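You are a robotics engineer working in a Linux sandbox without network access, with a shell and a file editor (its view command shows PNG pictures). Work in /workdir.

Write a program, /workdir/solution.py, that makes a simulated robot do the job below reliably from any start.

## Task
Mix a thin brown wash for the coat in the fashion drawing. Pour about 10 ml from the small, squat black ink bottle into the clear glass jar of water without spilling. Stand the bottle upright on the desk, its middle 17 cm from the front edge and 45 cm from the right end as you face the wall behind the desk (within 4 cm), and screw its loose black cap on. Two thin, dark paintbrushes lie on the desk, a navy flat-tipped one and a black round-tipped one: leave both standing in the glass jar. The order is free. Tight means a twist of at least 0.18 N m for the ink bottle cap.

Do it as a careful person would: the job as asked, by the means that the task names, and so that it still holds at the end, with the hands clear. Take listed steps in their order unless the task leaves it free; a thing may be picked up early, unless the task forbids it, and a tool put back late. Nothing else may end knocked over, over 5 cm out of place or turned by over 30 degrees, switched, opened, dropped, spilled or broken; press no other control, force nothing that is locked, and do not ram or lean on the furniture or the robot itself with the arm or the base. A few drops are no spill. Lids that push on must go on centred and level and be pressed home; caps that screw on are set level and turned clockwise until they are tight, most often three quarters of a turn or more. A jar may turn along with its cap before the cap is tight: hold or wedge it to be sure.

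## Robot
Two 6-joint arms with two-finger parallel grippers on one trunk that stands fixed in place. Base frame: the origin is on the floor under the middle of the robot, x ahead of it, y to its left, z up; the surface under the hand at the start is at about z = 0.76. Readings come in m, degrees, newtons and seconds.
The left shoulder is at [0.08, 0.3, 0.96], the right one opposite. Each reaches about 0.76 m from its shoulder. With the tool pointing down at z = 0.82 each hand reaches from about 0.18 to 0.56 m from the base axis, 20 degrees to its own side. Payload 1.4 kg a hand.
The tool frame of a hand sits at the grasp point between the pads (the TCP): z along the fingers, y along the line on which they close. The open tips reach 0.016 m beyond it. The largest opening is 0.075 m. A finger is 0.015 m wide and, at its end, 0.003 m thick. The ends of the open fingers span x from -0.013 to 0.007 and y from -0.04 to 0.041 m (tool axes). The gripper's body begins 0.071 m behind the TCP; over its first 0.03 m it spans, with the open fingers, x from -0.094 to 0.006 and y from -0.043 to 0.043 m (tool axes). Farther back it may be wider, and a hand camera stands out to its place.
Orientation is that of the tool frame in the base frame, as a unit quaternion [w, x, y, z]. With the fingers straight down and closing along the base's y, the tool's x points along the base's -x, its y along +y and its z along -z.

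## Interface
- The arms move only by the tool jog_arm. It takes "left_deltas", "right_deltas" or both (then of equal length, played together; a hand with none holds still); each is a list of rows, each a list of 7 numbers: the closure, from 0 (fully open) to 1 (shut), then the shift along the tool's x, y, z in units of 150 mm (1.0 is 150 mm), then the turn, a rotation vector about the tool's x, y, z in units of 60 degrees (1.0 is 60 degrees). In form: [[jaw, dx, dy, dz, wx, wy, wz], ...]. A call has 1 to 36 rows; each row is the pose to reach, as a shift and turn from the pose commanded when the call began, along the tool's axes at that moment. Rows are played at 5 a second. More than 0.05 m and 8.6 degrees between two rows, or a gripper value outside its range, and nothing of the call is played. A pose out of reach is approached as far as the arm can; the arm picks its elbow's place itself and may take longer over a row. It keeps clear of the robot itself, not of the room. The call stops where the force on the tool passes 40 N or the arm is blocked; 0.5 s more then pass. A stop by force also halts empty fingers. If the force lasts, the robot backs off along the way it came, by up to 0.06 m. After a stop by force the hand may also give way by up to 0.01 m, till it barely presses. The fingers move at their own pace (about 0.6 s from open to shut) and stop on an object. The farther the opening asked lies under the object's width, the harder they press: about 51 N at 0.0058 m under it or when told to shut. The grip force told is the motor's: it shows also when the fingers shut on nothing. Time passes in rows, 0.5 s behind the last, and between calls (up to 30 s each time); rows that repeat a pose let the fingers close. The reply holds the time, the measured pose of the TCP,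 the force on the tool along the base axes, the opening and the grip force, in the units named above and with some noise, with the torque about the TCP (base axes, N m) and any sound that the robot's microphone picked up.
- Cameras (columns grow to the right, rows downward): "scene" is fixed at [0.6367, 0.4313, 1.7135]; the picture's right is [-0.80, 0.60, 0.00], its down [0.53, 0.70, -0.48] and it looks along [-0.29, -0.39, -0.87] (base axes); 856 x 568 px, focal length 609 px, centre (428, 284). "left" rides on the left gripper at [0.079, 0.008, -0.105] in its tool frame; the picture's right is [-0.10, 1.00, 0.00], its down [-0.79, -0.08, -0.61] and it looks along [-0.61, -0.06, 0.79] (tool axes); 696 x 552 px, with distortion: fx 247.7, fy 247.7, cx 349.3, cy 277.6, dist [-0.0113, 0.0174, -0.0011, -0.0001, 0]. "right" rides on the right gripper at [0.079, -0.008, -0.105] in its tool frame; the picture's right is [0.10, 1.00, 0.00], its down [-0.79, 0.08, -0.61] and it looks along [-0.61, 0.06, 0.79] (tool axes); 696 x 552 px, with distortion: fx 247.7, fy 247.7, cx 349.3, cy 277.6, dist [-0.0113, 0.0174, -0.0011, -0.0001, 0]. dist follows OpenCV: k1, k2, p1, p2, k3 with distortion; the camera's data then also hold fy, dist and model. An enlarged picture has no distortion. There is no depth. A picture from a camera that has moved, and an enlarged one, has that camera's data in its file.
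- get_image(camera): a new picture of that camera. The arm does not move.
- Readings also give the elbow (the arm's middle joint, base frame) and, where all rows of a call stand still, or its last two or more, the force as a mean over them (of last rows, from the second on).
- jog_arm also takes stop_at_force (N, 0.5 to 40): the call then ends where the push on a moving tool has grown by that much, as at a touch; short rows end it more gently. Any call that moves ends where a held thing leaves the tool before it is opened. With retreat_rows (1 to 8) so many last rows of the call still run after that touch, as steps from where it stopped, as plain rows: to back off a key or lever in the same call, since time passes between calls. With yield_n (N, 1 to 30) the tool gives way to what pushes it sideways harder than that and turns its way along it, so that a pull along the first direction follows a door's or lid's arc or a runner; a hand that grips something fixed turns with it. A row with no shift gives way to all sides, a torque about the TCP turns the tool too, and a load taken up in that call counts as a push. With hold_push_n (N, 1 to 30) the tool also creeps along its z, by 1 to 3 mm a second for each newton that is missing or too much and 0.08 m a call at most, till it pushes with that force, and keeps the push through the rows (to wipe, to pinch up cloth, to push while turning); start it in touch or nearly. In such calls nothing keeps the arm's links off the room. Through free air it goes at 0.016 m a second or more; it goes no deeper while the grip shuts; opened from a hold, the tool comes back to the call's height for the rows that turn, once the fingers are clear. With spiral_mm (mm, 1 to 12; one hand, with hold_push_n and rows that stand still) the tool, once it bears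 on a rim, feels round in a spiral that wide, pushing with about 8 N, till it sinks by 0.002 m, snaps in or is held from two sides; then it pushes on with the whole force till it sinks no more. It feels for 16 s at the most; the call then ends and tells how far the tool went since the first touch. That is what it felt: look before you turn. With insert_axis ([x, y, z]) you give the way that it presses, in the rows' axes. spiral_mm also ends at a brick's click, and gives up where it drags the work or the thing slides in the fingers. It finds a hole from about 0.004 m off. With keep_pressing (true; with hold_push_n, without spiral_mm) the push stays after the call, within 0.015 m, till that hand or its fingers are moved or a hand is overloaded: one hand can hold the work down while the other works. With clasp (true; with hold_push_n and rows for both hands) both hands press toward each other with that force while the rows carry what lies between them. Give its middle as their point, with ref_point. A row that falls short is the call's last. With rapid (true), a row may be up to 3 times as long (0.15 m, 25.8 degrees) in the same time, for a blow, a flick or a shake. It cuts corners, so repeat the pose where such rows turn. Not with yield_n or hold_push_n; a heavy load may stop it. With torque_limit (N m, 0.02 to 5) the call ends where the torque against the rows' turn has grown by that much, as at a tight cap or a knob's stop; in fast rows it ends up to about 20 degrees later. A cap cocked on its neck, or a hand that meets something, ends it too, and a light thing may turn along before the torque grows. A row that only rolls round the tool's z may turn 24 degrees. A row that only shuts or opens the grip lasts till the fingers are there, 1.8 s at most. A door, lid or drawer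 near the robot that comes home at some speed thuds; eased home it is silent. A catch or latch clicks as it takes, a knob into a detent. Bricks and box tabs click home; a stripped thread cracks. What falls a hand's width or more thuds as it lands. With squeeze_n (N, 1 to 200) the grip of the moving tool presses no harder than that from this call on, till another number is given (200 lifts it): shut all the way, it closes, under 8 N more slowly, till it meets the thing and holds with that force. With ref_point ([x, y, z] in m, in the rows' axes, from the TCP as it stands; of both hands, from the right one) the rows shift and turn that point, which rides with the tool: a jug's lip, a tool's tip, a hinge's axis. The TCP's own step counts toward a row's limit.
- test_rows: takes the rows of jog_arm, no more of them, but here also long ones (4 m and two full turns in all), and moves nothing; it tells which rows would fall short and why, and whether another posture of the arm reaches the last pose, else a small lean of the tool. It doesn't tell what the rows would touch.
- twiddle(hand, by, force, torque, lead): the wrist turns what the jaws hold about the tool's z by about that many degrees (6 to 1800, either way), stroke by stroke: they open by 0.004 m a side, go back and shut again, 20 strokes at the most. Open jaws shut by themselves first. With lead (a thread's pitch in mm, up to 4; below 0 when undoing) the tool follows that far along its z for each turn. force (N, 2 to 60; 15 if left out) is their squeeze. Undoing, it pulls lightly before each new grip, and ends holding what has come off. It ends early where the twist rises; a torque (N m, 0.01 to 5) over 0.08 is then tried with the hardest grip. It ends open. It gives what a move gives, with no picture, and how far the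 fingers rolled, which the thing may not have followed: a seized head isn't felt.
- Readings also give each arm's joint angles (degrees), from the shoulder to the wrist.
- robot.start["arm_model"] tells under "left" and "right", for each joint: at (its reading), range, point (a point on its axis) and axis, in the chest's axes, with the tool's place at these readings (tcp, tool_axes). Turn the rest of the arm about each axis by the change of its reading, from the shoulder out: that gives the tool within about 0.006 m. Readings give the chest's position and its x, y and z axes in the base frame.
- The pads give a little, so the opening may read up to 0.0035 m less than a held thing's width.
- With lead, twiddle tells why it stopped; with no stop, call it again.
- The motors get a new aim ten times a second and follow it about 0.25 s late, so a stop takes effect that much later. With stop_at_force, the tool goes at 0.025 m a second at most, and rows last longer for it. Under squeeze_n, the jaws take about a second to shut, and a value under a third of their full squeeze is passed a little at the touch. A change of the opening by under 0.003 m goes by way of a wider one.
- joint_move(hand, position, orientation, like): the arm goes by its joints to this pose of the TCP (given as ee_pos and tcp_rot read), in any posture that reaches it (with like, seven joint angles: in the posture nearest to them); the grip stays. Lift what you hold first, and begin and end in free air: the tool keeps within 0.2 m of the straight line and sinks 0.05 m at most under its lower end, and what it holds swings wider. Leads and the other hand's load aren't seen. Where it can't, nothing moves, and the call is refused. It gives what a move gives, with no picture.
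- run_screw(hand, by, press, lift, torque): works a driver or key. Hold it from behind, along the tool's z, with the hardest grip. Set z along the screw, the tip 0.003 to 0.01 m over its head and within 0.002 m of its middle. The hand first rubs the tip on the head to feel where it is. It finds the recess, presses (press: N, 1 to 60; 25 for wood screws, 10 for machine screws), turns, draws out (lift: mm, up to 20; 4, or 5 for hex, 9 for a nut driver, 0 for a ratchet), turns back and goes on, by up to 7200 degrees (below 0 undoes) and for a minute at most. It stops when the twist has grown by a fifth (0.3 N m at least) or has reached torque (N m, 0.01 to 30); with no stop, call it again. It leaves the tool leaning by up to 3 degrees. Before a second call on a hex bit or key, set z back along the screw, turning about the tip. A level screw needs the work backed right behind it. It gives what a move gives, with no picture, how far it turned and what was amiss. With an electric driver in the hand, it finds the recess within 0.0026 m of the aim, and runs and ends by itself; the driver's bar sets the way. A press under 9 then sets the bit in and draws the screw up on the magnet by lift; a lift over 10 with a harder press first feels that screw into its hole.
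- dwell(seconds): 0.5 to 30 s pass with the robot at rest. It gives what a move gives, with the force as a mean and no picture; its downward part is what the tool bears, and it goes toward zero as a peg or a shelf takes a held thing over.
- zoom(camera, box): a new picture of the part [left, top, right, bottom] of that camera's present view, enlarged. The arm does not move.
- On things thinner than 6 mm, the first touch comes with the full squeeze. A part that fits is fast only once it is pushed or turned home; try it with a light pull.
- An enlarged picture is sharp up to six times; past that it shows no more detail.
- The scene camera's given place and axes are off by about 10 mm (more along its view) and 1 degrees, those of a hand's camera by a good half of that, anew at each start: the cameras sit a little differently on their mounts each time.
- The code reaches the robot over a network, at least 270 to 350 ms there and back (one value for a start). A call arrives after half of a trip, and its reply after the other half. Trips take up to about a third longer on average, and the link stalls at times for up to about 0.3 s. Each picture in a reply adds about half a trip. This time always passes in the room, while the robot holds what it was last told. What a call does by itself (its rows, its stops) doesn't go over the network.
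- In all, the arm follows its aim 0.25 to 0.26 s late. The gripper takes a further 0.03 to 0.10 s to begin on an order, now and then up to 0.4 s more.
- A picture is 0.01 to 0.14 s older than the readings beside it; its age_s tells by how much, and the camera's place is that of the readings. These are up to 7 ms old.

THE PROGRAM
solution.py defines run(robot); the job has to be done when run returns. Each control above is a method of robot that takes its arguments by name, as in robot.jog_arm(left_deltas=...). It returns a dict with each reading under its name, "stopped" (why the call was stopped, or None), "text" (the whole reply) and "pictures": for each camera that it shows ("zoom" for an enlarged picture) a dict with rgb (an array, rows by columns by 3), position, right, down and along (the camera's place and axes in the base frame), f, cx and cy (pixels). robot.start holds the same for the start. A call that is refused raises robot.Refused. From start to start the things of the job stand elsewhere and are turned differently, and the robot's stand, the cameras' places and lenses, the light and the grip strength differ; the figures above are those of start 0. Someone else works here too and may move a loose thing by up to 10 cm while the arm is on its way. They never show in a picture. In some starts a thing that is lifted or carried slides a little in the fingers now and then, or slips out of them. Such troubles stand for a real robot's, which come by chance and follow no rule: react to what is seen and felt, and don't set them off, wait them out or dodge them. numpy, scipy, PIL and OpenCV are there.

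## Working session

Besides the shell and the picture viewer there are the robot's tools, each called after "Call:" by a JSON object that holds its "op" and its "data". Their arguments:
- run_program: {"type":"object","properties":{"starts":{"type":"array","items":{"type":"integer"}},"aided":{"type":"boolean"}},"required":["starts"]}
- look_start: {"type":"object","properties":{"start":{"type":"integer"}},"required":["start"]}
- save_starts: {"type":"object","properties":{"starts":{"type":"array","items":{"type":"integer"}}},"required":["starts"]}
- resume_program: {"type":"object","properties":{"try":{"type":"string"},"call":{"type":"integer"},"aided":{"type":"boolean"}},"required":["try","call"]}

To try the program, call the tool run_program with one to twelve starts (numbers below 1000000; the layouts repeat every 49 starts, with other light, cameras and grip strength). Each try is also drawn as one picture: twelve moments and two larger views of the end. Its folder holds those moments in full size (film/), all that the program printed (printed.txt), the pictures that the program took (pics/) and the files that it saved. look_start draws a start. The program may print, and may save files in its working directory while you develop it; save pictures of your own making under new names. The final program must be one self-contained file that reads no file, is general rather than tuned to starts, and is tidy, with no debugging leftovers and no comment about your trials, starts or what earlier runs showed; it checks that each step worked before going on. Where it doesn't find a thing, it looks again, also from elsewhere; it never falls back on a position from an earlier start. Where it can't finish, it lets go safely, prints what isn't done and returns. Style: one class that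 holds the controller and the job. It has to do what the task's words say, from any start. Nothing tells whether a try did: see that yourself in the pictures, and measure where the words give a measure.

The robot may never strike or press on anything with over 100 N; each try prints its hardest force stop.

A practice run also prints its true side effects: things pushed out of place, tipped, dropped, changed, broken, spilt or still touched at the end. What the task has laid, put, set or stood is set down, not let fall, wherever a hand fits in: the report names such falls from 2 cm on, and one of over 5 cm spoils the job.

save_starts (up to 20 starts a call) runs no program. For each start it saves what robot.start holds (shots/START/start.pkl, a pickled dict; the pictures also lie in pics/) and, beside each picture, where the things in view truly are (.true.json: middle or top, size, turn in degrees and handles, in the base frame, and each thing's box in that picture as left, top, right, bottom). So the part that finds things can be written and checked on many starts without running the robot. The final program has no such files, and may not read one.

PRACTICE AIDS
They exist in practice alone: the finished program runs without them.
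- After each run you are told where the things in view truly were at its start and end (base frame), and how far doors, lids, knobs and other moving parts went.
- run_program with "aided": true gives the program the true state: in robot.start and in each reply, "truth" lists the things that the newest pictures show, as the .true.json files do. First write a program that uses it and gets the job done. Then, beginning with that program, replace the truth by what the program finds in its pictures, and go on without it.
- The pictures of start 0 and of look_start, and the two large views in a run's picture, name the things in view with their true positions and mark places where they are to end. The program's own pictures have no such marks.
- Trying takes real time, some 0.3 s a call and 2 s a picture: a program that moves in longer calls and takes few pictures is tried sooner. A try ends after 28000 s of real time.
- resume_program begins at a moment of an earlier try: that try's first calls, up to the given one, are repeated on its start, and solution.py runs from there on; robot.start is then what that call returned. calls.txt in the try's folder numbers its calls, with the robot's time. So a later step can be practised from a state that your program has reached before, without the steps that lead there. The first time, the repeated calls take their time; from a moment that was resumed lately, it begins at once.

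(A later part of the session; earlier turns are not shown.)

View /workdir/view/a.png

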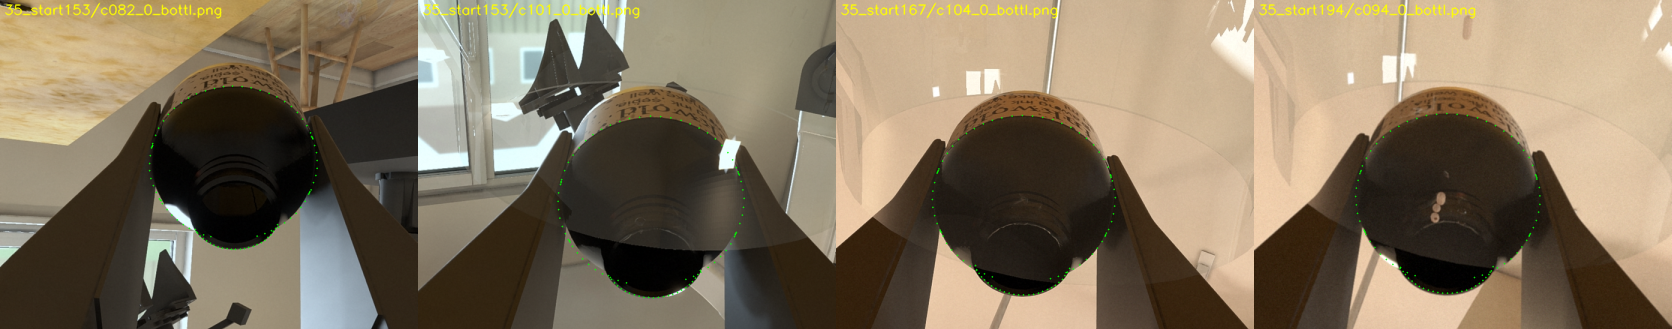

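```bash
cd /workdir && ls && wc -l src/* && cat dev/build.sh dev/mk.sh && cat src/10_head* src/20_geom*
```

```text
__pycache__
dev
pics
runs
shots
solution.py
src
start0
view
    82 src/10_head.py
   263 src/20_geom.py
   198 src/30_vision.py
    38 src/40_find.py
   283 src/42_things.py
   341 src/50_control.py
   229 src/60_survey.py
   377 src/70_handle.py
   563 src/80_job.py
     4 src/90_run.py
  2378 total
#!/bin/bash
cd /workdir; cat src/[1-8]*.py ${1:-src/90_run.py} > solution.py; cat src/[1-8]*.py > dev/core.py; python3 -m py_compile solution.py && echo built
#!/bin/bash
cd /workdir; cat dev/devbase.py $1 > /tmp/tail.py; dev/build.sh /tmp/tail.py
"""Mix an ink wash: pour the ink, cap the bottle and stand it at its place, stand two brushes in the jar.

The arms' readings are off by degrees, so the job begins with a survey: the hand cameras are located against
the grain of the desk as the scene camera sees it, which calibrates all cameras and both arms in one frame.
Lengths are in metres, angles in degrees, poses are 4 x 4 matrices in the base frame.
"""
from itertools import islice, product
from types import SimpleNamespace

import cv2
import numpy as np
from scipy import ndimage
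from scipy.optimize import least_squares
from scipy.spatial.distance import cdist
from scipy.spatial.transform import Rotation

EX, EY, EZ = np.eye(3)
DESK = 0.76

# The robot.
SIDE = {'left': 1, 'right': -1}
OTHER = {'left': 'right', 'right': 'left'}
LINKS = (((0.02, 0, 0), EY), ((0, 0, 0.264), EY), ((-0.06, 0, 0.245), EY), ((0, 0, 0.074), EX), ((0, 0, 0.1663), EZ))
JOINT_AXES = (2, 1, 1, 1, 0, 2)
TCP_OFFSET = 0.044
LIMITS = np.array([[-120, 120], [-88, 118], [20, 175], [-88, 88], [-88, 88], [-118, 118]], float)
FRICTION = np.array([0.15, 0.6, 0.43, 0.32, 0.28, 0.3])      # how far a joint rests short of its aim
STIFFNESS = np.radians([80, 80, 80, 10, 10, 10])             # N m per degree
SAG = np.array([0, 0.07, 0.05, 0.5, 0.3, 0])                 # unread bending per N m of gravity
PLAY = np.array([0, 0.05, 0.0, 0.12, 0.04, 0])               # unread play that gravity takes up
MASSES = ((1, (0, 0, 0.13), 1.2), (2, (-0.05, 0, 0.125), 0.8), (3, (0, 0, 0.05), 0.4), (4, (0, 0, 0.03), 0.35),
          (5, (0, 0, -0.09), 0.6))
OPEN = 0.075
TIP, PAD = 0.016, np.array([-0.002, 0, 0.007])                # the fingers' end, and the middle of their pads
FINGER_TIPS = np.array([[0.006, -0.039, 0.0155], [0.006, 0.039, 0.0155]])
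# Usual errors of an arm: joint zeros, turn and shift of its camera, turn and shift of its foot (degrees, mm).
ERROR_MEAN = np.r_[0, -0.1, -0.2, np.zeros(10), -0.9, 0, 0, 0, -2.5]
ERROR_SPREAD = np.r_[0.35, 0.35, 0.55, 2.8, 2, 2, 0.5, 0.5, 0.5, 5, 5, 9, 0.2, 0.3, 0.2, 12, 2, 3]
SLACK = 0.14                                                 # unread play of the first joint
CHEST = ((-0.12, -0.42, 0.81), (0.135, 0.42, 0.91))
TRUNK_BALLS = np.array([(x, y, 0.86, 0.055) for x in (-0.08, 0, 0.095) for y in np.linspace(-0.39, 0.39, 14)]
                       + [(0, 0, z, 0.035) for z in np.linspace(0.9, 1.4, 18)])
GUARD = ((-0.11, -0.431, 0.7), (0.157, 0.431, 0.854))        # the robot stops an arm that it reads near this box

# The room: boxes in the desk's frame that the arms keep out of (lamps, tall things at the back, wall, trolley).
KEEP_OUT = (((0.24, 0.32, 1.215), (2, 0.53, 3)), ((0.42, 0.1, 1.215), (2, 0.53, 3)), ((0.24, 1.5, 1.1), (2, 3, 3)),
            ((0.52, -2, 0), (2, 3, DESK + 0.11)), ((0.39, -2, 0), (2, 0.35, DESK + 0.07)), ((0.64, -2, 0), (2, 3, 3)),
            ((0.1, -2, 0), (2, -0.03, DESK + 0.12)))

# The things. Turned shapes are (radius, height) from the bottom up; the bottle's is its black part above the label.
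BOTTLE = np.array([(0, 24), (22.7, 24), (22.7, 27), (21.5, 30), (18.5, 33.5), (14, 36.3), (10.5, 37.5), (10.5, 48),
                   (0, 48)]) / 1000
CAPPED = np.r_[BOTTLE[:6], np.array([(13.3, 36.6), (13.3, 49.3), (12.6, 50), (0, 50)]) / 1000]
CAP = np.array([(0, 0), (12.6, 0), (13.3, 0.7), (13.3, 12), (0, 12)]) / 1000
JAR_RADIUS, JAR_HEIGHT, JAR_MOUTH, JAR_FLOOR, WATER_RADIUS = 0.04, 0.108, 0.031, 0.007, 0.0375
SURFACE = np.array([(0, -0.0001), (WATER_RADIUS, -0.0001), (WATER_RADIUS, 0), (0, 0)])
# From the tip of the bristles: where the ferrule begins, where the dark handle begins and ends, the whole length.
BRUSHES = {'black brush': (0.012, 0.043, 0.16, 0.16), 'navy brush': (0.01, 0.045, 0.192, 0.201)}
BRUSH_RADIUS = 0.0023
BOTTLE_WIDTH, BOTTLE_HEIGHT, CAPPED_HEIGHT, LIP = 0.0454, 0.048, 0.05, np.array([-0.0095, 0, 0.048])
CAP_WIDTH, CAP_HEIGHT, BITE = 0.0266, 0.012, 0.0105          # the fingers reach so far down the cap's side
POSTS = {'jar': (0.042, DESK + 0.11), 'bottle': (0.024, DESK + 0.051), 'cap': (0.014, DESK + 0.012)}
WIDTHS = {'bottle': BOTTLE_WIDTH, 'cap': CAP_WIDTH, **{name: 2 * BRUSH_RADIUS for name in BRUSHES}}
SQUEEZES = {'bottle': 55, 'cap': 45, **dict.fromkeys(BRUSHES, 35)}
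WEIGHTS = {'bottle': 0.9}
CLEARANCE = 0.017                                            # the fingers open by so much more than a thing's width
# Balls (place along the thing's axis, radius) that cover a thing in the hand.
COVERS = {'bottle': np.array([(0.022, 0.032)]), 'cap': np.array([(0.006, 0.015)]),
          **{name: np.c_[np.linspace(0, sizes[3], 15), np.full(15, 0.004)] for name, sizes in BRUSHES.items()}}
HIGH_FLOOR, LOW_FLOOR = DESK + 0.13, DESK + 0.008    # how low the arms go before and after the things are known

# The job.
GOAL = np.array([0.17, 0.45, DESK])                  # the bottle's place in the desk's frame
POUR_TILT = 90.5                                     # at which about 10 ml have left the bottle
THROW = 0.005                                        # the lip stays so far short of the jar's middle
TIGHT = 0.35                                         # N m, with a margin for the wrist's friction
THREAD = 400                                         # more than the cap turns from the neck to its seat
DRAG = 0.08                                          # how far a cap out of reach is drawn at a time
STROKE = 14                                          # how far the cap can be turned either way beside a second hand
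HEADINGS = np.arange(-180, 180, 15.0)
WATER_EDGE = WATER_RADIUS * np.c_[np.cos(np.radians(HEADINGS)), np.sin(np.radians(HEADINGS)), 0 * HEADINGS]
PATIENCE = 2800                                      # seconds after which nothing is tried anew


# ---------------------------------------------------------------- geometry

def unit(v):
    v = np.asarray(v, float)
    return v / np.linalg.norm(v, axis=-1, keepdims=True)


def rot(axis, angle):
    """Rotation matrices about one axis, for any array of angles."""
    k = np.cross(np.eye(3), unit(axis))
    a = np.radians(np.asarray(angle, float))[..., None, None]
    return np.eye(3) + np.sin(a) * k + (1 - np.cos(a)) * (k @ k)


def turn_of(R):
    return np.degrees(Rotation.from_matrix(R).as_rotvec())


def turned(vector):
    return Rotation.from_rotvec(np.radians(vector)).as_matrix()


def pose(R=np.eye(3), p=np.zeros(3)):
    R, p = np.asarray(R, float), np.asarray(p, float)
    T = np.zeros(np.broadcast_shapes(R.shape[:-2], p.shape[:-1]) + (4, 4))
    T[..., :3, :3], T[..., :3, 3], T[..., 3, 3] = R, p, 1
    return T


def inv(T):
    Rt = np.swapaxes(T[..., :3, :3], -1, -2)
    return pose(Rt, -(Rt @ T[..., :3, 3:])[..., 0])


def apply(T, points):
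    """Carries a point, or rows of points, by one pose or by many."""
    points = np.asarray(points, float)
    if points.ndim == 1:
        return T[..., :3, :3] @ points + T[..., :3, 3]
    return points @ np.swapaxes(T[..., :3, :3], -1, -2) + T[..., None, :3, 3]


def shifted(T, step):
    return pose(p=step) @ T


def pivot(R, point):
    return pose(p=point) @ pose(R) @ pose(p=-np.asarray(point, float))


def between(A, B, n):
    """n + 1 poses from A to B, on a straight line."""
    t = np.linspace(0, 1, n + 1)[:, None]
    return pose(turned(t * turn_of(B[:3, :3] @ A[:3, :3].T)) @ A[:3, :3], A[:3, 3] + t * (B[:3, 3] - A[:3, 3]))


def leaning(heading, lean):
    """Tool axes with the fingers down, closing level, and leaning toward a heading, the camera behind them."""
    return rot(EZ, heading) @ rot(EY, 180 - np.asarray(lean, float))


def heading_of(v):
    return np.degrees(np.arctan2(v[..., 1], v[..., 0]))


def wrap(angle):
    return (angle + 180) % 360 - 180


def grid(*axes):
    return [a.ravel() for a in np.meshgrid(*axes, indexing='ij')]


def on_desk(xy, height=0.0):
    xy = np.asarray(xy, float)[..., :2]
    return np.concatenate([xy, np.full(xy.shape[:-1] + (1,), DESK + height)], -1)


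# ---------------------------------------------------------------- the arms

def shoulder(hand):
    return np.array([0.06, 0.3 * SIDE[hand], 0.96])


def nearer_hand(point):
    return 'left' if point[1] > 0 else 'right'


def chain(hand, q):
    """The frames of the six joints and of the TCP."""
    q = np.asarray(q, float)
    frames = [pose(rot(EZ, q[..., 0]), shoulder(hand))]
    for j, (offset, axis) in enumerate(LINKS):
        frames.append(frames[-1] @ pose(rot(axis, q[..., j + 1]), offset))
    return frames + [frames[-1] @ pose(p=TCP_OFFSET * EX)]


def forward(hand, q):
    return chain(hand, q)[-1]


def inverse(hand, T):
    """Joint angles, elbow up, for poses of the TCP; NaN where the arm is too short."""
    R = T[..., :3, :3]
    w = T[..., :3, 3] - TCP_OFFSET * R[..., 0] - LINKS[4][0][2] * R[..., 2] - shoulder(hand)
    q1 = heading_of(w)
    L = rot(EZ, -q1) @ R
    q5 = -np.degrees(np.arcsin(np.clip(L[..., 1, 2], -1, 1)))
    pitch = np.arctan2(L[..., 0, 2], L[..., 2, 2])
    q6 = heading_of((rot(EX, -q5) @ rot(EY, -np.degrees(pitch)) @ L)[..., 0])
    r = np.hypot(w[..., 0], w[..., 1]) - LINKS[0][0][0] - LINKS[3][0][2] * np.sin(pitch)
    h = w[..., 2] - LINKS[3][0][2] * np.cos(pitch)
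    a, b = LINKS[1][0][2], np.linalg.norm(LINKS[2][0])
    c = (r * r + h * h - a * a - b * b) / (2 * a * b)
    bend = np.arccos(np.where(np.abs(c) <= 1, c, np.nan))
    q2 = np.degrees(np.arctan2(r, h) - np.arctan2(b * np.sin(bend), a + b * c))
    q3 = np.degrees(bend + np.arctan2(-LINKS[2][0][0], LINKS[2][0][2]))
    return np.stack([q1, q2, q3, wrap(np.degrees(pitch) - q2 - q3), q5, q6], -1)


def joint_room(q):
    """Degrees left to the nearest joint end."""
    return np.nan_to_num(np.minimum(q - LIMITS[:, 0], LIMITS[:, 1] - q).min(-1), nan=-99)


def sag(hand, q):
    """The bending under the arm's own weight that the joint readings miss."""
    frames = chain(hand, q)
    torque = np.zeros(np.shape(q))
    for link, centre, mass in MASSES:
        point = apply(frames[link], centre)
        for j in range(1, link + 1):
            moment = np.cross(point - frames[j][..., :3, 3], -9.81 * mass * EZ)
            torque[..., j] += (moment * frames[j][..., :3, JOINT_AXES[j]]).sum(-1)
    return SAG * torque + PLAY * np.tanh(torque / 0.02)


def bending(hand, q):
    """How far each joint must be led for the TCP to press down with one newton."""
    frames = chain(hand, q)
    return np.stack([(np.cross(frames[-1][..., :3, 3] - frame[..., :3, 3], -EZ) * frame[..., :3, axis]).sum(-1)
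                     for frame, axis in zip(frames, JOINT_AXES)], -1) / STIFFNESS


def camera_mount(hand):
    along = unit([-0.6096, -0.0597 * SIDE[hand], 0.7905])
    right = np.array([-0.0975 * SIDE[hand], 0.9952, 0])
    right = unit(right - along * (along @ right))
    return pose(np.c_[right, np.cross(along, right), along], (0.0793, 0.0078 * SIDE[hand], -0.105))


def finger_points(opening):
    """Points all over the two wedge-shaped fingers, in the tool frame."""
    points = []
    for z in (0.016, 0.009, 0.0, -0.01, -0.024, -0.038, -0.054):
        back = np.interp(z, (-0.054, -0.038, 0.016), (-0.096, -0.058, -0.007))
        thick = np.interp(z, (-0.052, -0.01, 0.016), (0.027, 0.0065, 0.003))
        for x in np.linspace(back, 0.006, 2 + int((0.006 - back) / 0.016)):
            points += [(x, s * (opening / 2 + t), z) for s in (-1, 1) for t in (0, thick)]
    return np.array(points)


def hand_balls(hand, opening):
    """The hand as balls (x, y, z, radius) in the tool frame: fingers, body, motor and camera."""
    fingers = finger_points(opening)
    balls = [(x, y, -0.077, 0.013) for x in np.linspace(-0.088, -0.003, 5) for y in np.linspace(-0.034, 0.034, 4)]
    balls += [(x, s * (opening / 2 + 0.02), -0.063, 0.01) for x in np.linspace(-0.09, 0, 5) for s in (-1, 1)]
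    balls += [(-0.044, 0, z, 0.032) for z in (-0.11, -0.135, -0.16)] + [(-0.084, 0, -0.098, 0.018)]
    balls += [(x, 0.004 * SIDE[hand], -0.124, 0.009) for x in np.linspace(-0.005, 0.065, 6)]
    balls += [(0.0865, (0.008 + y) * SIDE[hand], -0.123, 0.0165) for y in (-0.005, 0.005)]
    return np.r_[np.c_[fingers, np.zeros(len(fingers))], balls]


ARM_BALLS = ((4, (-0.035, 0, 0), 0.04), (4, (-0.072, 0, 0), 0.04), (3, (0, 0, 0), 0.05), (3, (0, 0, 0.035), 0.045),
             (2, (-0.06, 0, 0.19), 0.04), (2, (-0.06, 0, 0.14), 0.04), (2, (-0.06, 0, 0.09), 0.042),
             (2, (-0.05, 0, 0.04), 0.05), (2, (0, 0, 0), 0.055))


def cover(frames, own):
    """Centres and radii of some balls in the tool frame, followed by those of the arm."""
    arm = np.stack([apply(frames[link], centre) for link, centre, _ in ARM_BALLS], -2)
    return (np.concatenate([apply(frames[-1], own[:, :3]), arm], -2),
            np.r_[own[:, 3], [radius for _, _, radius in ARM_BALLS]])


def post_distance(points, centre, radius, top):
    """Distance to an upright cylinder that stands on the desk."""
    out = np.hypot(points[..., 0] - centre[0], points[..., 1] - centre[1]) - radius
    up = points[..., 2] - top
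    return np.hypot(np.maximum(out, 0), np.maximum(up, 0)) + np.minimum(np.maximum(out, up), 0)


def box_distance(points, low, high):
    d = np.maximum(np.asarray(low) - points, points - np.asarray(high))
    return np.linalg.norm(np.maximum(d, 0), axis=-1) + np.minimum(d.max(-1), 0)


def trunk_distance(points):
    return np.minimum(box_distance(points, *CHEST),
                      np.minimum(post_distance(points, (0, 0), 0.04, 2.0), post_distance(points, (0, 0), 0.1, 0.9)))


def guard_distance(hand, q, opening):
    """How far an arm is, by its readings, from being stopped for nearing the robot's chest, column or shoulders."""
    p, radius = cover(chain(hand, q), hand_balls(hand, opening))
    d = np.minimum(box_distance(p, *GUARD), post_distance(p, (0, 0), 0.04, 2.0))
    own = slice(-len(ARM_BALLS))
    for side in SIDE:
        d[:, own] = np.minimum(d[:, own], post_distance(p[:, own], shoulder(side), 0.053, 1.007))
    return (d - radius).min(1) - 0.009


def cap_at(top, heading=0.0):
    """The frame of a cap with its opening down."""
    return pose(leaning(heading, 0), top)


def placings(spots):
    """The motions that carry a thing from the origin to each spot, turned by each of the headings."""
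    return pose(rot(EZ, HEADINGS), spots[:, None] * (1, 1, 0)).reshape(-1, 4, 4)


def pinches(point, R):
    """Tool poses with these axes that put the fingers' lowest corners on either side of a point."""
    corner = np.clip(-4 * R[..., 2, :1], -1, 1) * 0.006 * EX + TIP * EZ
    return pose(R, point - (R @ corner[..., None])[..., 0])


def between_pads(T):
    """A turned thing's pose in the tool frame, once the pads have centred it and set it across their line."""
    z = unit(T[:3, 2] * (1, 0, 1))
    return pose(np.c_[np.cross(EY, z), EY, z], T[:3, 3] * (1, 0, 1))


def tilt_of(T):
    """How far a frame's z is off the vertical, up or down."""
    return np.degrees(np.arccos(np.minimum(np.abs(T[..., 2, 2]), 1)))


def backed(T, back, up=0.0):
    """A tool pose drawn back along its fingers, and raised."""
    return shifted(T @ pose(p=-back * EZ), up * EZ)


def around(point, radius):
    return point + radius * np.r_[np.eye(3), -np.eye(3)]


def hover(T):
    """Where a hand waits before it closes in on the desk."""
    return backed(T, 0.04, 0.02)


def lifted(T):
    """Where a hand is with a thing just off the desk."""
    return backed(T, 0.016, 0.016)


def aside(T):
    """Where a leaning hand waits to slide in level with the desk."""
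    return shifted(T, 0.012 * EZ - 0.075 * unit(T[..., :3, 2] * (1, 1, 0)))
```

```bash
cd /workdir && cat src/80_job* src/90_run*
```

```text
    # ------------------------------------------------------------ pouring

    def pouring(self, hand, held, heading, tilt):
        """Tool poses that tip the bottle's mouth down over the jar, away from a heading. While the bottle is
        nearly upright it stays beside the jar, on the shoulder's side."""
        jar, t = self.place('jar'), np.radians(tilt)[..., None]
        home = (shoulder(hand) - jar) * (1, 1, 0)
        beside = max(np.linalg.norm(home) - 0.44, 0.08) * np.maximum(1 - t / np.radians(50), 0) * unit(home)
        height = JAR_HEIGHT + 0.006 + BOTTLE_HEIGHT * np.maximum(np.cos(t), 0) + (BOTTLE_WIDTH / 2 + LIP[0]) * np.sin(t)
        R = rot(EZ, heading) @ rot(EY, -tilt)
        return pose(R, jar + beside + THROW * rot(EZ, heading)[..., 0] + height * EZ - R @ LIP) @ inv(held.T)

    def best_pour(self, hand, held):
        """The score of the best heading to pour from, and that heading."""
        heading, tilt = np.meshgrid(np.arange(-180, 180, 7.5), (0, 15, 30, 45, 60, 75, POUR_TILT + 3), indexing='ij')
        poses = self.pouring(hand, held, heading, tilt)
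        score = self.ease(hand, poses, BOTTLE_WIDTH, ('bottle', 'other'), 0.004, loaded=False)
        score -= np.nan_to_num(np.abs(np.diff(self.solve(hand, poses), axis=1)).max((1, 2))) / 40
        return score.max(), heading[np.argmax(score), 0]

    def pour_plan(self):
        """The hand that pours and its grasp, after bringing the bottle nearer if need be."""
        for _ in range(3):
            plans = []
            for hand, lean in product(SIDE, (-8, 0, 8)):
                poses = self.grasps('bottle', [lean])
                score, grasp = self.best_grasp(hand, 'bottle', poses)
                pour = self.best_pour(hand, self.grasped('bottle', self.where['bottle'], poses[0]))[0]
                plans.append((score + pour - abs(lean) / 30, pour, hand, grasp))
            score, _, hand, grasp = max(plans, key=lambda plan: plan[0])
            if score > -9:
                return hand, grasp
            _, pour, hand, _ = max(plans, key=lambda plan: plan[1])
            if pour < -9:
                break
            self.carry('bottle', *self.working_spots(hand, 'bottle'))
        raise RuntimeError('no hand can pour from the bottle into the jar')

    def tipped(self, hand):
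        return np.degrees(np.arccos(np.clip((self.tcp(hand) @ self.held[hand].T)[2, 2], -1, 1)))

    def tip(self, hand, heading, tilt, speed):
        """Tips the bottle on from where it is."""
        tilts = np.linspace(self.tipped(hand), tilt, 3 + int(abs(tilt - self.tipped(hand))))
        path = self.solve(hand, self.pouring(hand, self.held[hand], np.full(len(tilts), heading), tilts))
        if joint_room(path).min() < -2 or self.follow(hand, np.r_[[self.joints(hand)], path[1:]], speed):
            raise RuntimeError('the bottle cannot be tipped')

    def in_seat(self, hand, seat):
        """Whether the bottle sits as it was grasped. A swivel about the fingers' line hardly changes its outline,
        but it then shows farther across them."""
        return self.measure_held(hand) and abs((inv(seat) @ self.held[hand].T)[0, 3]) < 0.0014

    def bring_to_jar(self, hand):
        """Carries the bottle upright to the jar's side; gives the heading to pour from."""
        for _ in range(4):
            score, heading = self.best_pour(hand, self.held[hand])
            if score < -9:
                break
            self.travel(hand, self.pouring(hand, self.held[hand], heading, np.zeros(())), level=True, speed=0.7)
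            if self.jar_in_place(OTHER[hand]):
                return heading
        raise RuntimeError('the bottle cannot be brought over the jar')

    def tip_out(self, hand, seat):
        """Tips the bottle to the angle at which 10 ml have run out: briskly, as a trickle would creep down its neck.
        Rights it again short of that if it has swivelled in the fingers or if the jar does not show under it.
        Tells whether it has sat well to the end."""
        for wary in (True, True, False):
            heading = self.bring_to_jar(hand)
            try:
                self.tip(hand, heading, 55, 0.6)
                if not self.in_seat(hand, seat):
                    return False
                self.tip(hand, heading, 68, 0.3)
                self.settle(hand, self.pouring(hand, self.held[hand], heading, np.array(68.0)), 0.0015)
                if not wary or self.jar_seen(OTHER[hand]):
                    self.pours += 1
                    self.tip(hand, heading, POUR_TILT, 0.5)
                    self.call('dwell', seconds=3)
                    return self.in_seat(hand, seat)
            finally:
                if self.holding(hand):
                    self.tip(hand, heading, 0, 0.6)

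    def ink_has_arrived(self, helper):
        """Looks whether the water has turned dark or, if the ink is slow to mix, has risen."""
        for views in self.jar_pictures(helper):
            T, support = fit_shape(views, pose(p=self.water), SURFACE, (0, 0, 0, 0.5, 0.5, 5), 0.006, 'pale', 0.06)
            inky = find_inky_water(views, search_plan(self.desk, 0.002, self.water), self.level)
            if inky is not None or (support > 0.35 and T[2, 3] > self.level + 0.0006):
                return True
        return False

    def pour(self):
        """Pours, and stands the bottle ready for its cap. Tipping it to the same angle again adds nothing if the ink
        has run out already, so that is done once more at most."""
        hand, grasp = self.pour_plan()
        spots, home = self.capping_spots(), (on_desk(self.place('bottle'))[None], np.zeros(1))
        if self.tip_out(hand, self.pick(hand, 'bottle', grasp)) or self.pours > 1:
            self.done.add('ink poured')
        self.put(hand, *(spots if 'ink poured' in self.done else home))
        self.park(hand)
        if self.pours == 1 and 'ink poured' in self.done and not self.ink_has_arrived(hand):
            self.done.remove('ink poured')

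    # ------------------------------------------------------------ fetching the cap

    def drag_cap(self, hand):
        """Draws a far cap nearer, the hand lying on its side and bearing on the far rim with its shut fingers; tells
        whether it could."""
        cap = on_desk(self.place('cap'))
        toward = heading_of(cap - shoulder(hand))
        heading, lean, roll = grid(toward + np.arange(-45, 46, 7.5), np.arange(40, 63, 2.5), (-90, 90))
        R, way = leaning(heading, lean) @ rot(EZ, roll), rot(EZ, heading)[..., 0]
        poses = pose(R, cap + 0.02 * way + (CAP_HEIGHT + 0.001) * EZ - TIP * R[..., 2])
        waits, ends = shifted(poses, 0.04 * EZ - 0.065 * way), shifted(poses, -DRAG * way)
        stops = np.stack([waits, shifted(poses, 0.015 * EZ), poses, ends], 1)
        score = self.ease(hand, stops, 0, ('desk', 'other', 'cap'))
        track = cap - way[:, None] * np.linspace(0.02, DRAG, 7)[:, None]
        score += np.minimum(self.gap(track, ['cap']) / 0.02, 1).mean(1) - lean / 40 - np.abs(heading - toward) / 60
        if score.max() < -9:
            return False
        k = np.argmax(score)
        self.park(OTHER[hand])
        self.jar_in_place(OTHER[hand])
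        begin = self.approach(hand, 'cap', poses[k], 0.04, waits[k])
        self.jaw[hand] = 0
        self.shift(hand, shifted(begin, 0.012 * EZ), tolerance=0.0015, point=TIP * EZ)
        self.shift(hand, begin, 0.15)
        self.bear_down(hand, 2.5)
        self.shift(hand, shifted(self.tcp(hand), -DRAG * way[k]), 0.15)
        self.bear_down(hand, 0)
        self.shift(hand, shifted(self.tcp(hand), 0.02 * EZ), 0.2)
        self.shift(hand, shifted(self.tcp(hand), 0.02 * EZ - 0.06 * way[k]))
        self.grip(hand, 0.04)
        self.note('cap', shifted(self.where['cap'], (0.02 - CAP_WIDTH / 2 - DRAG) * way[k]))
        self.recheck(hand, 'cap')
        return True

    def meeting(self, hand):
        """A tool pose at which a hand holds out the cap, and one in the cap's frame for the other to take it."""
        other, n = OTHER[hand], 40000
        R = leaning(self.random.uniform(-150, 150, n), self.random.uniform(0, 100, n))
        gives = pose(R @ rot(EZ, self.random.uniform(-180, 180, n)),
                     self.random.uniform((0.24, -0.16, DESK + 0.04), (0.55, 0.16, DESK + 0.19), (n, 3)))
        takes = pose(rot(EZ, self.random.choice((-90, 90), n)), (CAP_HEIGHT - TIP) * EZ)
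        q, p = (self.solve(arm, np.stack([T, backed(T, 0.05)], 1))
                for arm, T in ((hand, gives), (other, gives @ self.held[hand].T @ takes)))
        rough = np.minimum(np.minimum(joint_room(q).min(1), joint_room(p).min(1)) / 15, 1)
        rough = np.where(rough > 0.2, rough + 3 * (DESK - gives[:, 2, 3]), -99)
        best = np.argsort(-rough)[:300]
        room = np.minimum(self.room(hand, q[best].reshape(-1, 6), ignore=('other',)),
                          self.room(other, p[best].reshape(-1, 6), 0.045, ('other',))).reshape(len(best), -1).min(1)
        score = rough[best] + np.where(room > 0.01, np.minimum(room / 0.03, 1), -99)
        for k in best[np.argsort(-score)[:np.sum(score > -9)]]:
            if min(self.room(other, p[k], 0.045, loaded=False, other=mine).min() for mine in q[k]) > 0.002:
                return gives[k], takes[k]
        raise RuntimeError('the hands find no place to meet')

    def hand_over(self, hand):
        """Passes the cap to the other hand, which takes it from its closed top."""
        other, held = OTHER[hand], self.held[hand]
        give, take = self.meeting(hand)
        self.travel(hand, give)
        self.measure_held(hand)
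        self.jaw[other] = CAP_WIDTH + 0.02
        self.travel(other, backed(self.tcp(hand) @ held.T @ take, 0.05))
        self.measure_held(hand)
        T = self.tcp(hand) @ held.T
        self.shift(other, backed(T @ take, 0.025), tolerance=0.0015)
        self.shift(other, T @ take, 0.25, tolerance=0.0008)
        self.hold(other, 'cap', T, cap_at(on_desk((0, 0), CAP_HEIGHT)))
        self.let_go(hand)
        self.shift(hand, backed(self.tcp(hand), 0.05))
        self.check_hold(other)
        self.park(hand)

    def turn_cap_over(self, hand):
        """Gets a cap that lies open side up into a hand, by way of the other; tells whether they could reach it."""
        for _ in range(3):
            score, grasp = self.best_grasp(OTHER[hand], 'cap', self.grasps('cap', np.arange(0, 48, 2.5)))
            if score > 0:
                self.pick(OTHER[hand], 'cap', grasp)
                self.hand_over(OTHER[hand])
                return True
            if not self.drag_cap(OTHER[hand]):
                break
        return False

    def fetch_cap(self, hand):
        """Gets the cap into a hand, open side away from it."""
        self.place('cap')
        if self.where['cap'][2, 2] > 0:
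            if self.turn_cap_over(hand):
                return
            if not self.turn_cap_over(OTHER[hand]):
                raise RuntimeError('the cap is out of reach')
            self.put(OTHER[hand], *self.working_spots(hand, 'cap'))
        for _ in range(3):
            score, grasp = self.best_grasp(hand, 'cap', self.grasps('cap', [0]))
            if score > 0:
                return self.pick(hand, 'cap', grasp)
            self.carry('cap', *self.working_spots(hand, 'cap'))
        raise RuntimeError('the cap cannot be grasped')

    # ------------------------------------------------------------ screwing the cap on

    def capping_spots(self):
        """Spots near the goal where the cap can be screwed on, if possible also tightened, and how good they are."""
        near = nearer_hand(apply(self.desk, GOAL))
        for hand in (near, OTHER[near]):
            spots, bonus = self.working_spots(hand, 'bottle')
            if len(spots):
                return self.bracing_spots(spots, bonus)
        raise RuntimeError('there is no free place for the bottle')

    def capping_plan(self):
        """The hand that turns the cap, its heading at the start of a stroke, and the stroke's angle."""
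        for _ in range(3):
            spot = on_desk(self.place('bottle'))
            plans = [(hand, *(values[0] for values in self.sweeps(hand, spot[None]))) for hand in SIDE]
            plans = [plan for plan in plans if plan[2] >= 90]
            if plans:
                return max(plans, key=lambda plan: plan[0] == nearer_hand(apply(self.desk, GOAL)))
            self.carry('bottle', *self.capping_spots())
        raise RuntimeError('no hand can turn the cap')

    def over_neck(self, hand, heading, height):
        """The tool pose that holds the cap level over the bottle, with its top at a height."""
        return cap_at(on_desk(self.place('bottle'), height), heading) @ inv(self.held[hand].T)

    def lay_cap_on(self, hand, heading):
        """Lays the cap on the bottle's neck; tells whether it has gone over it."""
        self.travel(hand, self.over_neck(hand, heading, 0.12))
        if not self.measure_held(hand):
            raise RuntimeError('the cap does not sit well in the hand')
        self.look(hand)
        self.recheck(hand, 'bottle')
        self.shift(hand, self.over_neck(hand, heading, 0.085), 0.6)
        self.recheck(hand, 'bottle')
        rim = apply(self.held[hand].T, CAP_HEIGHT * EZ)
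        self.shift(hand, self.over_neck(hand, heading, 0.065), tolerance=0.0006, point=rim)
        self.shift(hand, self.over_neck(hand, heading, 0.053), 0.15)
        self.bear_down(hand, 6)
        self.bear_down(hand, 10)
        if (self.tcp(hand) @ self.held[hand].T)[2, 3] > DESK + 0.0565:
            self.bear_down(hand, 0)
            self.shift(hand, self.over_neck(hand, heading, 0.1), 0.3)
            return False
        return True

    def turn_cap(self, hand, heading, sweep):
        """Turns the cap clockwise, pressing on it so that the desk holds the bottle, and lets go of it.
        Where a jolt stops the arm, it goes on from there."""
        held, angle = self.held[hand], 0
        try:
            for _ in range(4):
                self.bear_down(hand, 14)
                top = (self.tcp(hand) @ held.T)[:3, 3]
                poses = cap_at(top, heading - np.linspace(angle, sweep, 60)) @ inv(held.T)
                stopped = self.follow(hand, self.solve(hand, poses))
                angle = wrap(heading - sweep / 2 - heading_of(-(self.tcp(hand) @ held.T)[:3, 0])) + sweep / 2
                if not stopped or angle > sweep - 10:
                    return
            raise RuntimeError('the cap cannot be turned')
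        finally:
            self.turned += angle
            self.bear_down(hand, 0)
            self.note('bottle', pose(p=on_desk((self.tcp(hand) @ held.T)[:3, 3])))
            self.let_go(hand)
            self.slide(hand, hover(self.tcp(hand)))

    def start_cap(self):
        """Sets the cap on the bottle and gives it its first turn."""
        hand, heading, sweep = self.capping_plan()
        self.fetch_cap(hand)
        if not any(self.lay_cap_on(hand, heading) for _ in range(3)):
< truncated 6 characters >      raise RuntimeError('the cap does not go over the neck')
        self.done.add('cap on')
        self.turn_cap(hand, heading, sweep)

    def run_cap_down(self):
        """Turns the cap to the end of its thread, where the bottle begins to turn along."""
        while self.turned < THREAD:
            hand, heading, sweep = self.capping_plan()
            self.park(OTHER[hand])
            grasp = cap_at(on_desk(self.place('bottle'), CAPPED_HEIGHT - BITE + TIP), heading)
            self.close_in(hand, 'bottle', grasp, CAP_WIDTH + CLEARANCE)
            self.hold(hand, 'cap', cap_at(self.place('bottle') + CAPPED_HEIGHT * EZ))
            self.turn_cap(hand, heading, min(sweep, THREAD + 15 - self.turned))
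        self.recheck(hand, 'bottle')
        self.done.add('cap screwed down')

    # ------------------------------------------------------------ tightening the cap

    def best_brace(self, spot):
        """How well one hand can turn the cap of a bottle at a spot while the other, facing it, holds the body:
        the score, the turning hand, its tool pose at the start of a stroke, and the other's tool pose."""
        heading, lean, low = grid(np.arange(-180, 180, 7.5), (-30, -40), (50, 54))
        R = leaning(heading + np.array([[STROKE], [-STROKE]]), lean)
        first, last = pose(R, spot + 0.0425 * EZ - TIP * R[..., 2])
        holds = pinches(spot + 0.01 * EZ - 0.004 * rot(EZ, heading)[..., 0], leaning(heading, low))
        turns, holds = np.stack([first, last, hover(first)], 1), np.stack([holds, aside(holds), hover(holds)], 1)
        plans = []
        for hand in SIDE:
            score = self.ease(OTHER[hand], holds, BOTTLE_WIDTH + 0.02, ('bottle', 'other', 'desk'))
            good = np.nonzero(score > 0)[0]
            if len(good):
                score[good] += self.ease(hand, turns[good], CAP_WIDTH + 0.014, ('bottle', 'other'), 0.005, loaded=False)
            plans += [(score[k] - 2, hand, k) for k in good if score[k] > 0]
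        for score, hand, k in sorted(plans, reverse=True)[:12]:
            q, p = self.solve(hand, turns[k]), self.solve(OTHER[hand], holds[k])
            if all(self.room(hand, q[:n], CAP_WIDTH, ('bottle', 'fingers'), False, p[j]).min() > 0.002
                   for n, j in ((2, 0), (3, 1))):
                return score, hand, first[k], holds[k, 0]
        return -99, None, None, None

    def bracing_spots(self, spots, bonus):
        """The best few of some spots, near the goal, at which the cap can be tightened; all if there is none."""
        far = np.linalg.norm(spots - apply(self.desk, GOAL), axis=1)
        bonus = bonus - 4 * far + 1.5 * (far < 0.021)
        good = list(islice((k for k in np.argsort(-bonus)[:150] if self.best_brace(spots[k])[0] > 0.8), 3))
        return (spots[good], bonus[good]) if good else (spots, bonus)

    def twist(self, hand):
        return self.now[hand + '_torque'][2]

    def ratchet(self, hand):
        """Turns the cap while the other hand holds the bottle, and back with the bottle let go, till two strokes
        in a row have ended at the twist of a tight cap."""
        other, begin, tight = OTHER[hand], self.tcp(hand), 0
        angles = np.linspace(0, 2 * STROKE, 29)
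        path = self.solve(hand, pivot(rot(EZ, -angles), apply(begin, TIP * EZ)) @ begin)
        for _ in range(18):
            self.shut(other, 'bottle', BOTTLE_WIDTH)
            for k in range(0, 28, 4):
                if self.follow(hand, path[k:k + 5], 0.3) or self.twist(hand) > TIGHT:
                    break
            tight = tight + 1 if self.twist(hand) > TIGHT else 0
            self.send(hand, [self.joints(hand)] * 2)
            self.grip(other, BOTTLE_WIDTH + 0.014)
            if tight == 2:
                return
            self.follow(hand, path[k + 4::-1], 0.6)
        raise RuntimeError('the cap does not get tight')

    def tighten_cap(self):
        for _ in range(3):
            score, hand, turn, hold = self.best_brace(on_desk(self.place('bottle')))
            if score > -9:
                break
            spots = self.free_spots('bottle')
            self.carry('bottle', *self.bracing_spots(spots, np.zeros(len(spots))))
        else:
            raise RuntimeError('the hands cannot both reach the bottle')
        other, turn = OTHER[hand], inv(self.where['bottle']) @ turn
        self.park(hand)
        self.jar_in_place(hand)
        hold = self.approach(other, 'bottle', hold, BOTTLE_WIDTH + 0.02)
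        self.shift(other, aside(hold))
        self.close_in(hand, 'bottle', self.where['bottle'] @ turn, CAP_WIDTH + 0.014)
        try:
            self.shut(hand, 'cap', CAP_WIDTH)
            self.shift(other, hold, 0.25, tolerance=0.001, point=TIP * EZ)
            self.ratchet(hand)
            self.done.add('cap tight')
        finally:
            self.grip(other, BOTTLE_WIDTH + 0.02)
            self.slide(other, aside(hold))
            self.grip(hand, CAP_WIDTH + 0.014)
            self.slide(hand, hover(self.tcp(hand)))
        self.recheck(hand, 'bottle')
        self.park_both(hand)

    def stand_bottle(self):
        offsets = np.stack(grid(*[np.linspace(-0.016, 0.016, 5)] * 2, [0]), -1)
        for _ in range(4):
            if np.linalg.norm((self.place('bottle') - apply(self.desk, GOAL))[:2]) < 0.027:
                return self.done.add('bottle in its place')
            self.carry('bottle', apply(self.desk, GOAL + offsets), -100 * np.linalg.norm(offsets, axis=1))
        raise RuntimeError('the bottle cannot be brought to its place')

    def check_bottle(self):
        """Looks whether the bottle has stayed in its place, and puts it back if it has been moved."""
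        before = self.place('bottle')
        self.park_both('right')
        for views in self.pictures(nearer_hand(before), around(before + 0.03 * EZ, 0.025)):
            foot = find_bottle(views, search_plan(self.desk, 0.002, before), self.shape('bottle'))
            if foot is not None:
                if np.linalg.norm(foot - before) > 0.006:
                    self.note('bottle', pose(p=foot))
                self.stand_bottle()
                return self.done.add('bottle seen in its place')
        raise RuntimeError('the bottle is not where it was')

    # ------------------------------------------------------------ the brushes

    def dips(self):
        """Poses of a brush that stands in the jar, leaning a little toward the rim, spun about itself in every way."""
        azimuth, tilt, spin = grid(np.arange(0, 360, 45), (7, 15, 23), HEADINGS)
        tips = self.place('jar') - 0.065 * np.tan(np.radians(tilt))[:, None] * rot(EZ, azimuth)[..., 0]
        return pose(rot(EZ, azimuth) @ rot(EY, tilt) @ rot(EZ, spin - azimuth), tips + (JAR_FLOOR + 0.002) * EZ)

    def best_dip(self, hand, held):
        """The score of the best way to stand a brush in the jar, and the tool's poses above and in it. It is better
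        upright, and held so that the other hand's camera would see it swivel."""
        dips, jar = self.dips(), self.place('jar')
        inside = dips @ inv(held.T)
        poses = np.stack([shifted(inside, jar + (JAR_HEIGHT + 0.02) * EZ - dips[:, :3, 3]), inside], 1)
        bonus = np.minimum(np.abs(inside[:, :3, 1] @ unit(jar - shoulder(OTHER[hand]))), 0.7) - tilt_of(dips) / 60
        rough = np.minimum(joint_room(self.solve(hand, poses)).min(1) / 15, 1) + bonus
        best = np.argsort(-rough + self.random.uniform(0, 0.3, len(rough)))[:60]
        score = self.ease(hand, poses[best], 0.02, ('other',), 0.005, loaded=False) + bonus[best]
        return score.max(), poses[best[np.argmax(score)]]

    def brush_grips(self, name):
        """The grasps with which a brush can be stood in the jar, wherever it lies, as score, hand and tool pose."""
        grasps, grips = self.grasps(name, np.arange(-30, 51, 10)), []
        for hand, grasp in product(SIDE, grasps[(inv(self.where[name]) @ grasps)[:, 2, 3] > 0.11]):
            score = self.best_dip(hand, self.grasped(name, self.where[name], grasp))[0] - tilt_of(grasp) / 100
            if score > -9:
                grips.append((score, hand, grasp))
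        return sorted(grips, key=lambda grip: -grip[0])

    def brush_ease(self, hand, grasps):
        return self.ease(hand, np.stack([grasps, hover(grasps)], 1), 2 * BRUSH_RADIUS + CLEARANCE, ('desk', 'other'))

    def brush_plan(self, name):
        """The hand and the grasp that take a brush to the jar, after laying it down anew if need be."""
        for _ in range(3):
            grips = self.brush_grips(name)
            if not grips:
                break
            scores = [score + self.brush_ease(hand, grasp[None])[0] for score, hand, grasp in grips]
            if max(scores) > -9:
                return grips[np.argmax(scores)][1:]
            spots = self.free_spots(name)
            moves, bonus = placings(spots) @ pose(p=self.place(name) * (-1, -1, 0)), -9.0
            for score, hand, grasp in grips[:4]:
                ease = np.full(len(moves), -99.0)
                best = np.argsort(-joint_room(self.solve(hand, hover(moves @ grasp))))[:1000]
                ease[best] = self.brush_ease(hand, moves[best] @ grasp)
                bonus = np.maximum(bonus, score + 2 * ease)
            self.carry(name, spots, bonus.reshape(len(spots), -1))
        raise RuntimeError(f'no hand can take the {name} to the jar')

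    def see_standing(self, name):
        """Looks whether a brush stands in the jar; it then becomes an obstacle."""
        jar = self.place('jar')
        hand = nearer_hand(jar)
        self.posts['handles'], views = (jar, 0.075, DESK + BRUSHES[name][3]), []
        try:
            self.park(OTHER[hand])
            for _ in range(2):
                views += filter(None, [self.observe(hand, around(jar + 0.12 * EZ, 0.03), views)])
            self.park(hand)
        finally:
            del self.posts['handles']
        views.append(self.zoom('scene', around(jar + 0.12 * EZ, 0.12), 140))
        T = find_standing([view for view in views if view is not None], jar, name)
        if T is not None:
            self.standing[name] = inv(self.where['jar']) @ T
            self.note('jar', self.where['jar'])
        return T is not None

    def hangs_true(self, hand):
        """Looks whether a brush sits in the fingers as it did; if it has swivelled, its new seat is noted."""
        self.check_hold(hand)
        held, tool = self.held[hand], self.tcp(hand)
        along = np.linspace(BRUSHES[held.name][1], apply(inv(held.T), TIP * EZ)[2] - 0.03, 12)
        for views in self.pictures(OTHER[hand], apply(tool @ held.T, along[:, None] * EZ), tool[:3, 1]):
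            swivel = find_swivel(views, tool, held.T, along)
            if swivel is not None and abs(swivel) > 3:
                held.T = pivot(rot(EY, swivel), TIP * EZ) @ held.T
            if swivel is not None:
                return abs(swivel) <= 3
        return True

    def hang_over_jar(self, hand, name):
        """Brings a brush over the jar's mouth; gives the tool's poses there and in the jar."""
        for _ in range(4):
            score, (above, inside) = self.best_dip(hand, self.held[hand])
            if score < -9:
                break
            self.travel(hand, above, speed=0.8)
            if self.hangs_true(hand) and self.jar_in_place(OTHER[hand]):
                self.check_hold(hand)
                return above, inside
        raise RuntimeError(f'the {name} cannot be brought over the jar')

    def dip_brush(self, name):
        """Takes a brush off the desk, lowers it into the jar, lets go and draws the hand up along it."""
        hand, grasp = self.brush_plan(name)
        self.pick(hand, name, grasp)
        above, inside = self.hang_over_jar(hand, name)
        self.settle(hand, above, 0.002)
        if self.slide(hand, inside, 0.35, tolerance=0.002):
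            self.shift(hand, above)
            raise RuntimeError(f'the {name} does not go into the jar')
        self.let_go(hand)
        self.shift(hand, above, 0.35)

    def stand_brush(self, name):
        if name in self.where or not self.see_standing(name):
            self.dip_brush(name)
            if not self.see_standing(name):
                raise RuntimeError(f'the {name} is not to be seen in the jar')
        self.done.add(f'{name} in the jar')

    # ------------------------------------------------------------ the job

    def recover(self):
        """Sets down what the hands hold and draws them back; where the things are has to be seen anew."""
        for hand in sorted(SIDE, key=self.holding):
            self.anchor(hand)
            if self.holding(hand) and self.held[hand].name == 'cap' and 'cap on' in self.done:
                self.let_go(hand)
            if self.holding(hand):
                if not self.held[OTHER[hand]]:
                    self.park(OTHER[hand])
                spots = self.free_spots(self.held[hand].name)
                self.put(hand, spots, -5 * np.linalg.norm(spots - self.tcp(hand)[:3, 3], axis=1))
            elif self.room(hand, self.joints(hand))[0] < 0.02:
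                self.slide(hand, hover(self.tcp(hand)))
        self.park_both('right')
        self.where.clear()
        self.troubled = False

    def attempt(self, step, *arguments):
        """Runs a step, after clearing up behind one that failed; tells whether it went without trouble."""
        try:
            if self.troubled:
                self.recover()
            step(*arguments)
        except (RuntimeError, ValueError, LookupError, cv2.error, self.robot.Refused) as trouble:
            print(f'Trouble: {trouble}.')
            self.troubled = True
        return not self.troubled

    def begin(self):
        self.take_stock(self.survey())
        self.done.add('desk surveyed')

    def work(self):
        steps = (('desk surveyed', None, self.begin),
                 ('ink poured', 'desk surveyed', self.pour),
                 ('cap on', 'desk surveyed', self.start_cap),
                 ('cap screwed down', 'cap on', self.run_cap_down),
                 ('cap tight', 'cap screwed down', self.tighten_cap),
                 ('bottle in its place', 'desk surveyed', self.stand_bottle),
                 *((f'{name} in the jar', 'desk surveyed', self.stand_brush, name) for name in BRUSHES),
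                 ('bottle seen in its place', 'bottle in its place', self.check_bottle))
        for goal, need, *step in steps:
            for _ in range(6):
                if goal not in self.done and need in self.done | {None} and self.now['time_s'] < PATIENCE:
                    self.attempt(*step)
        for _ in range(3):
            if self.attempt(self.park_both, 'right'):
                break
        missing = [step[0] for step in steps if step[0] not in self.done]
        print('Not done: ' + ', '.join(missing) + '.' if missing else 'The job is done.')


def run(robot):
    InkWash(robot).work()
```

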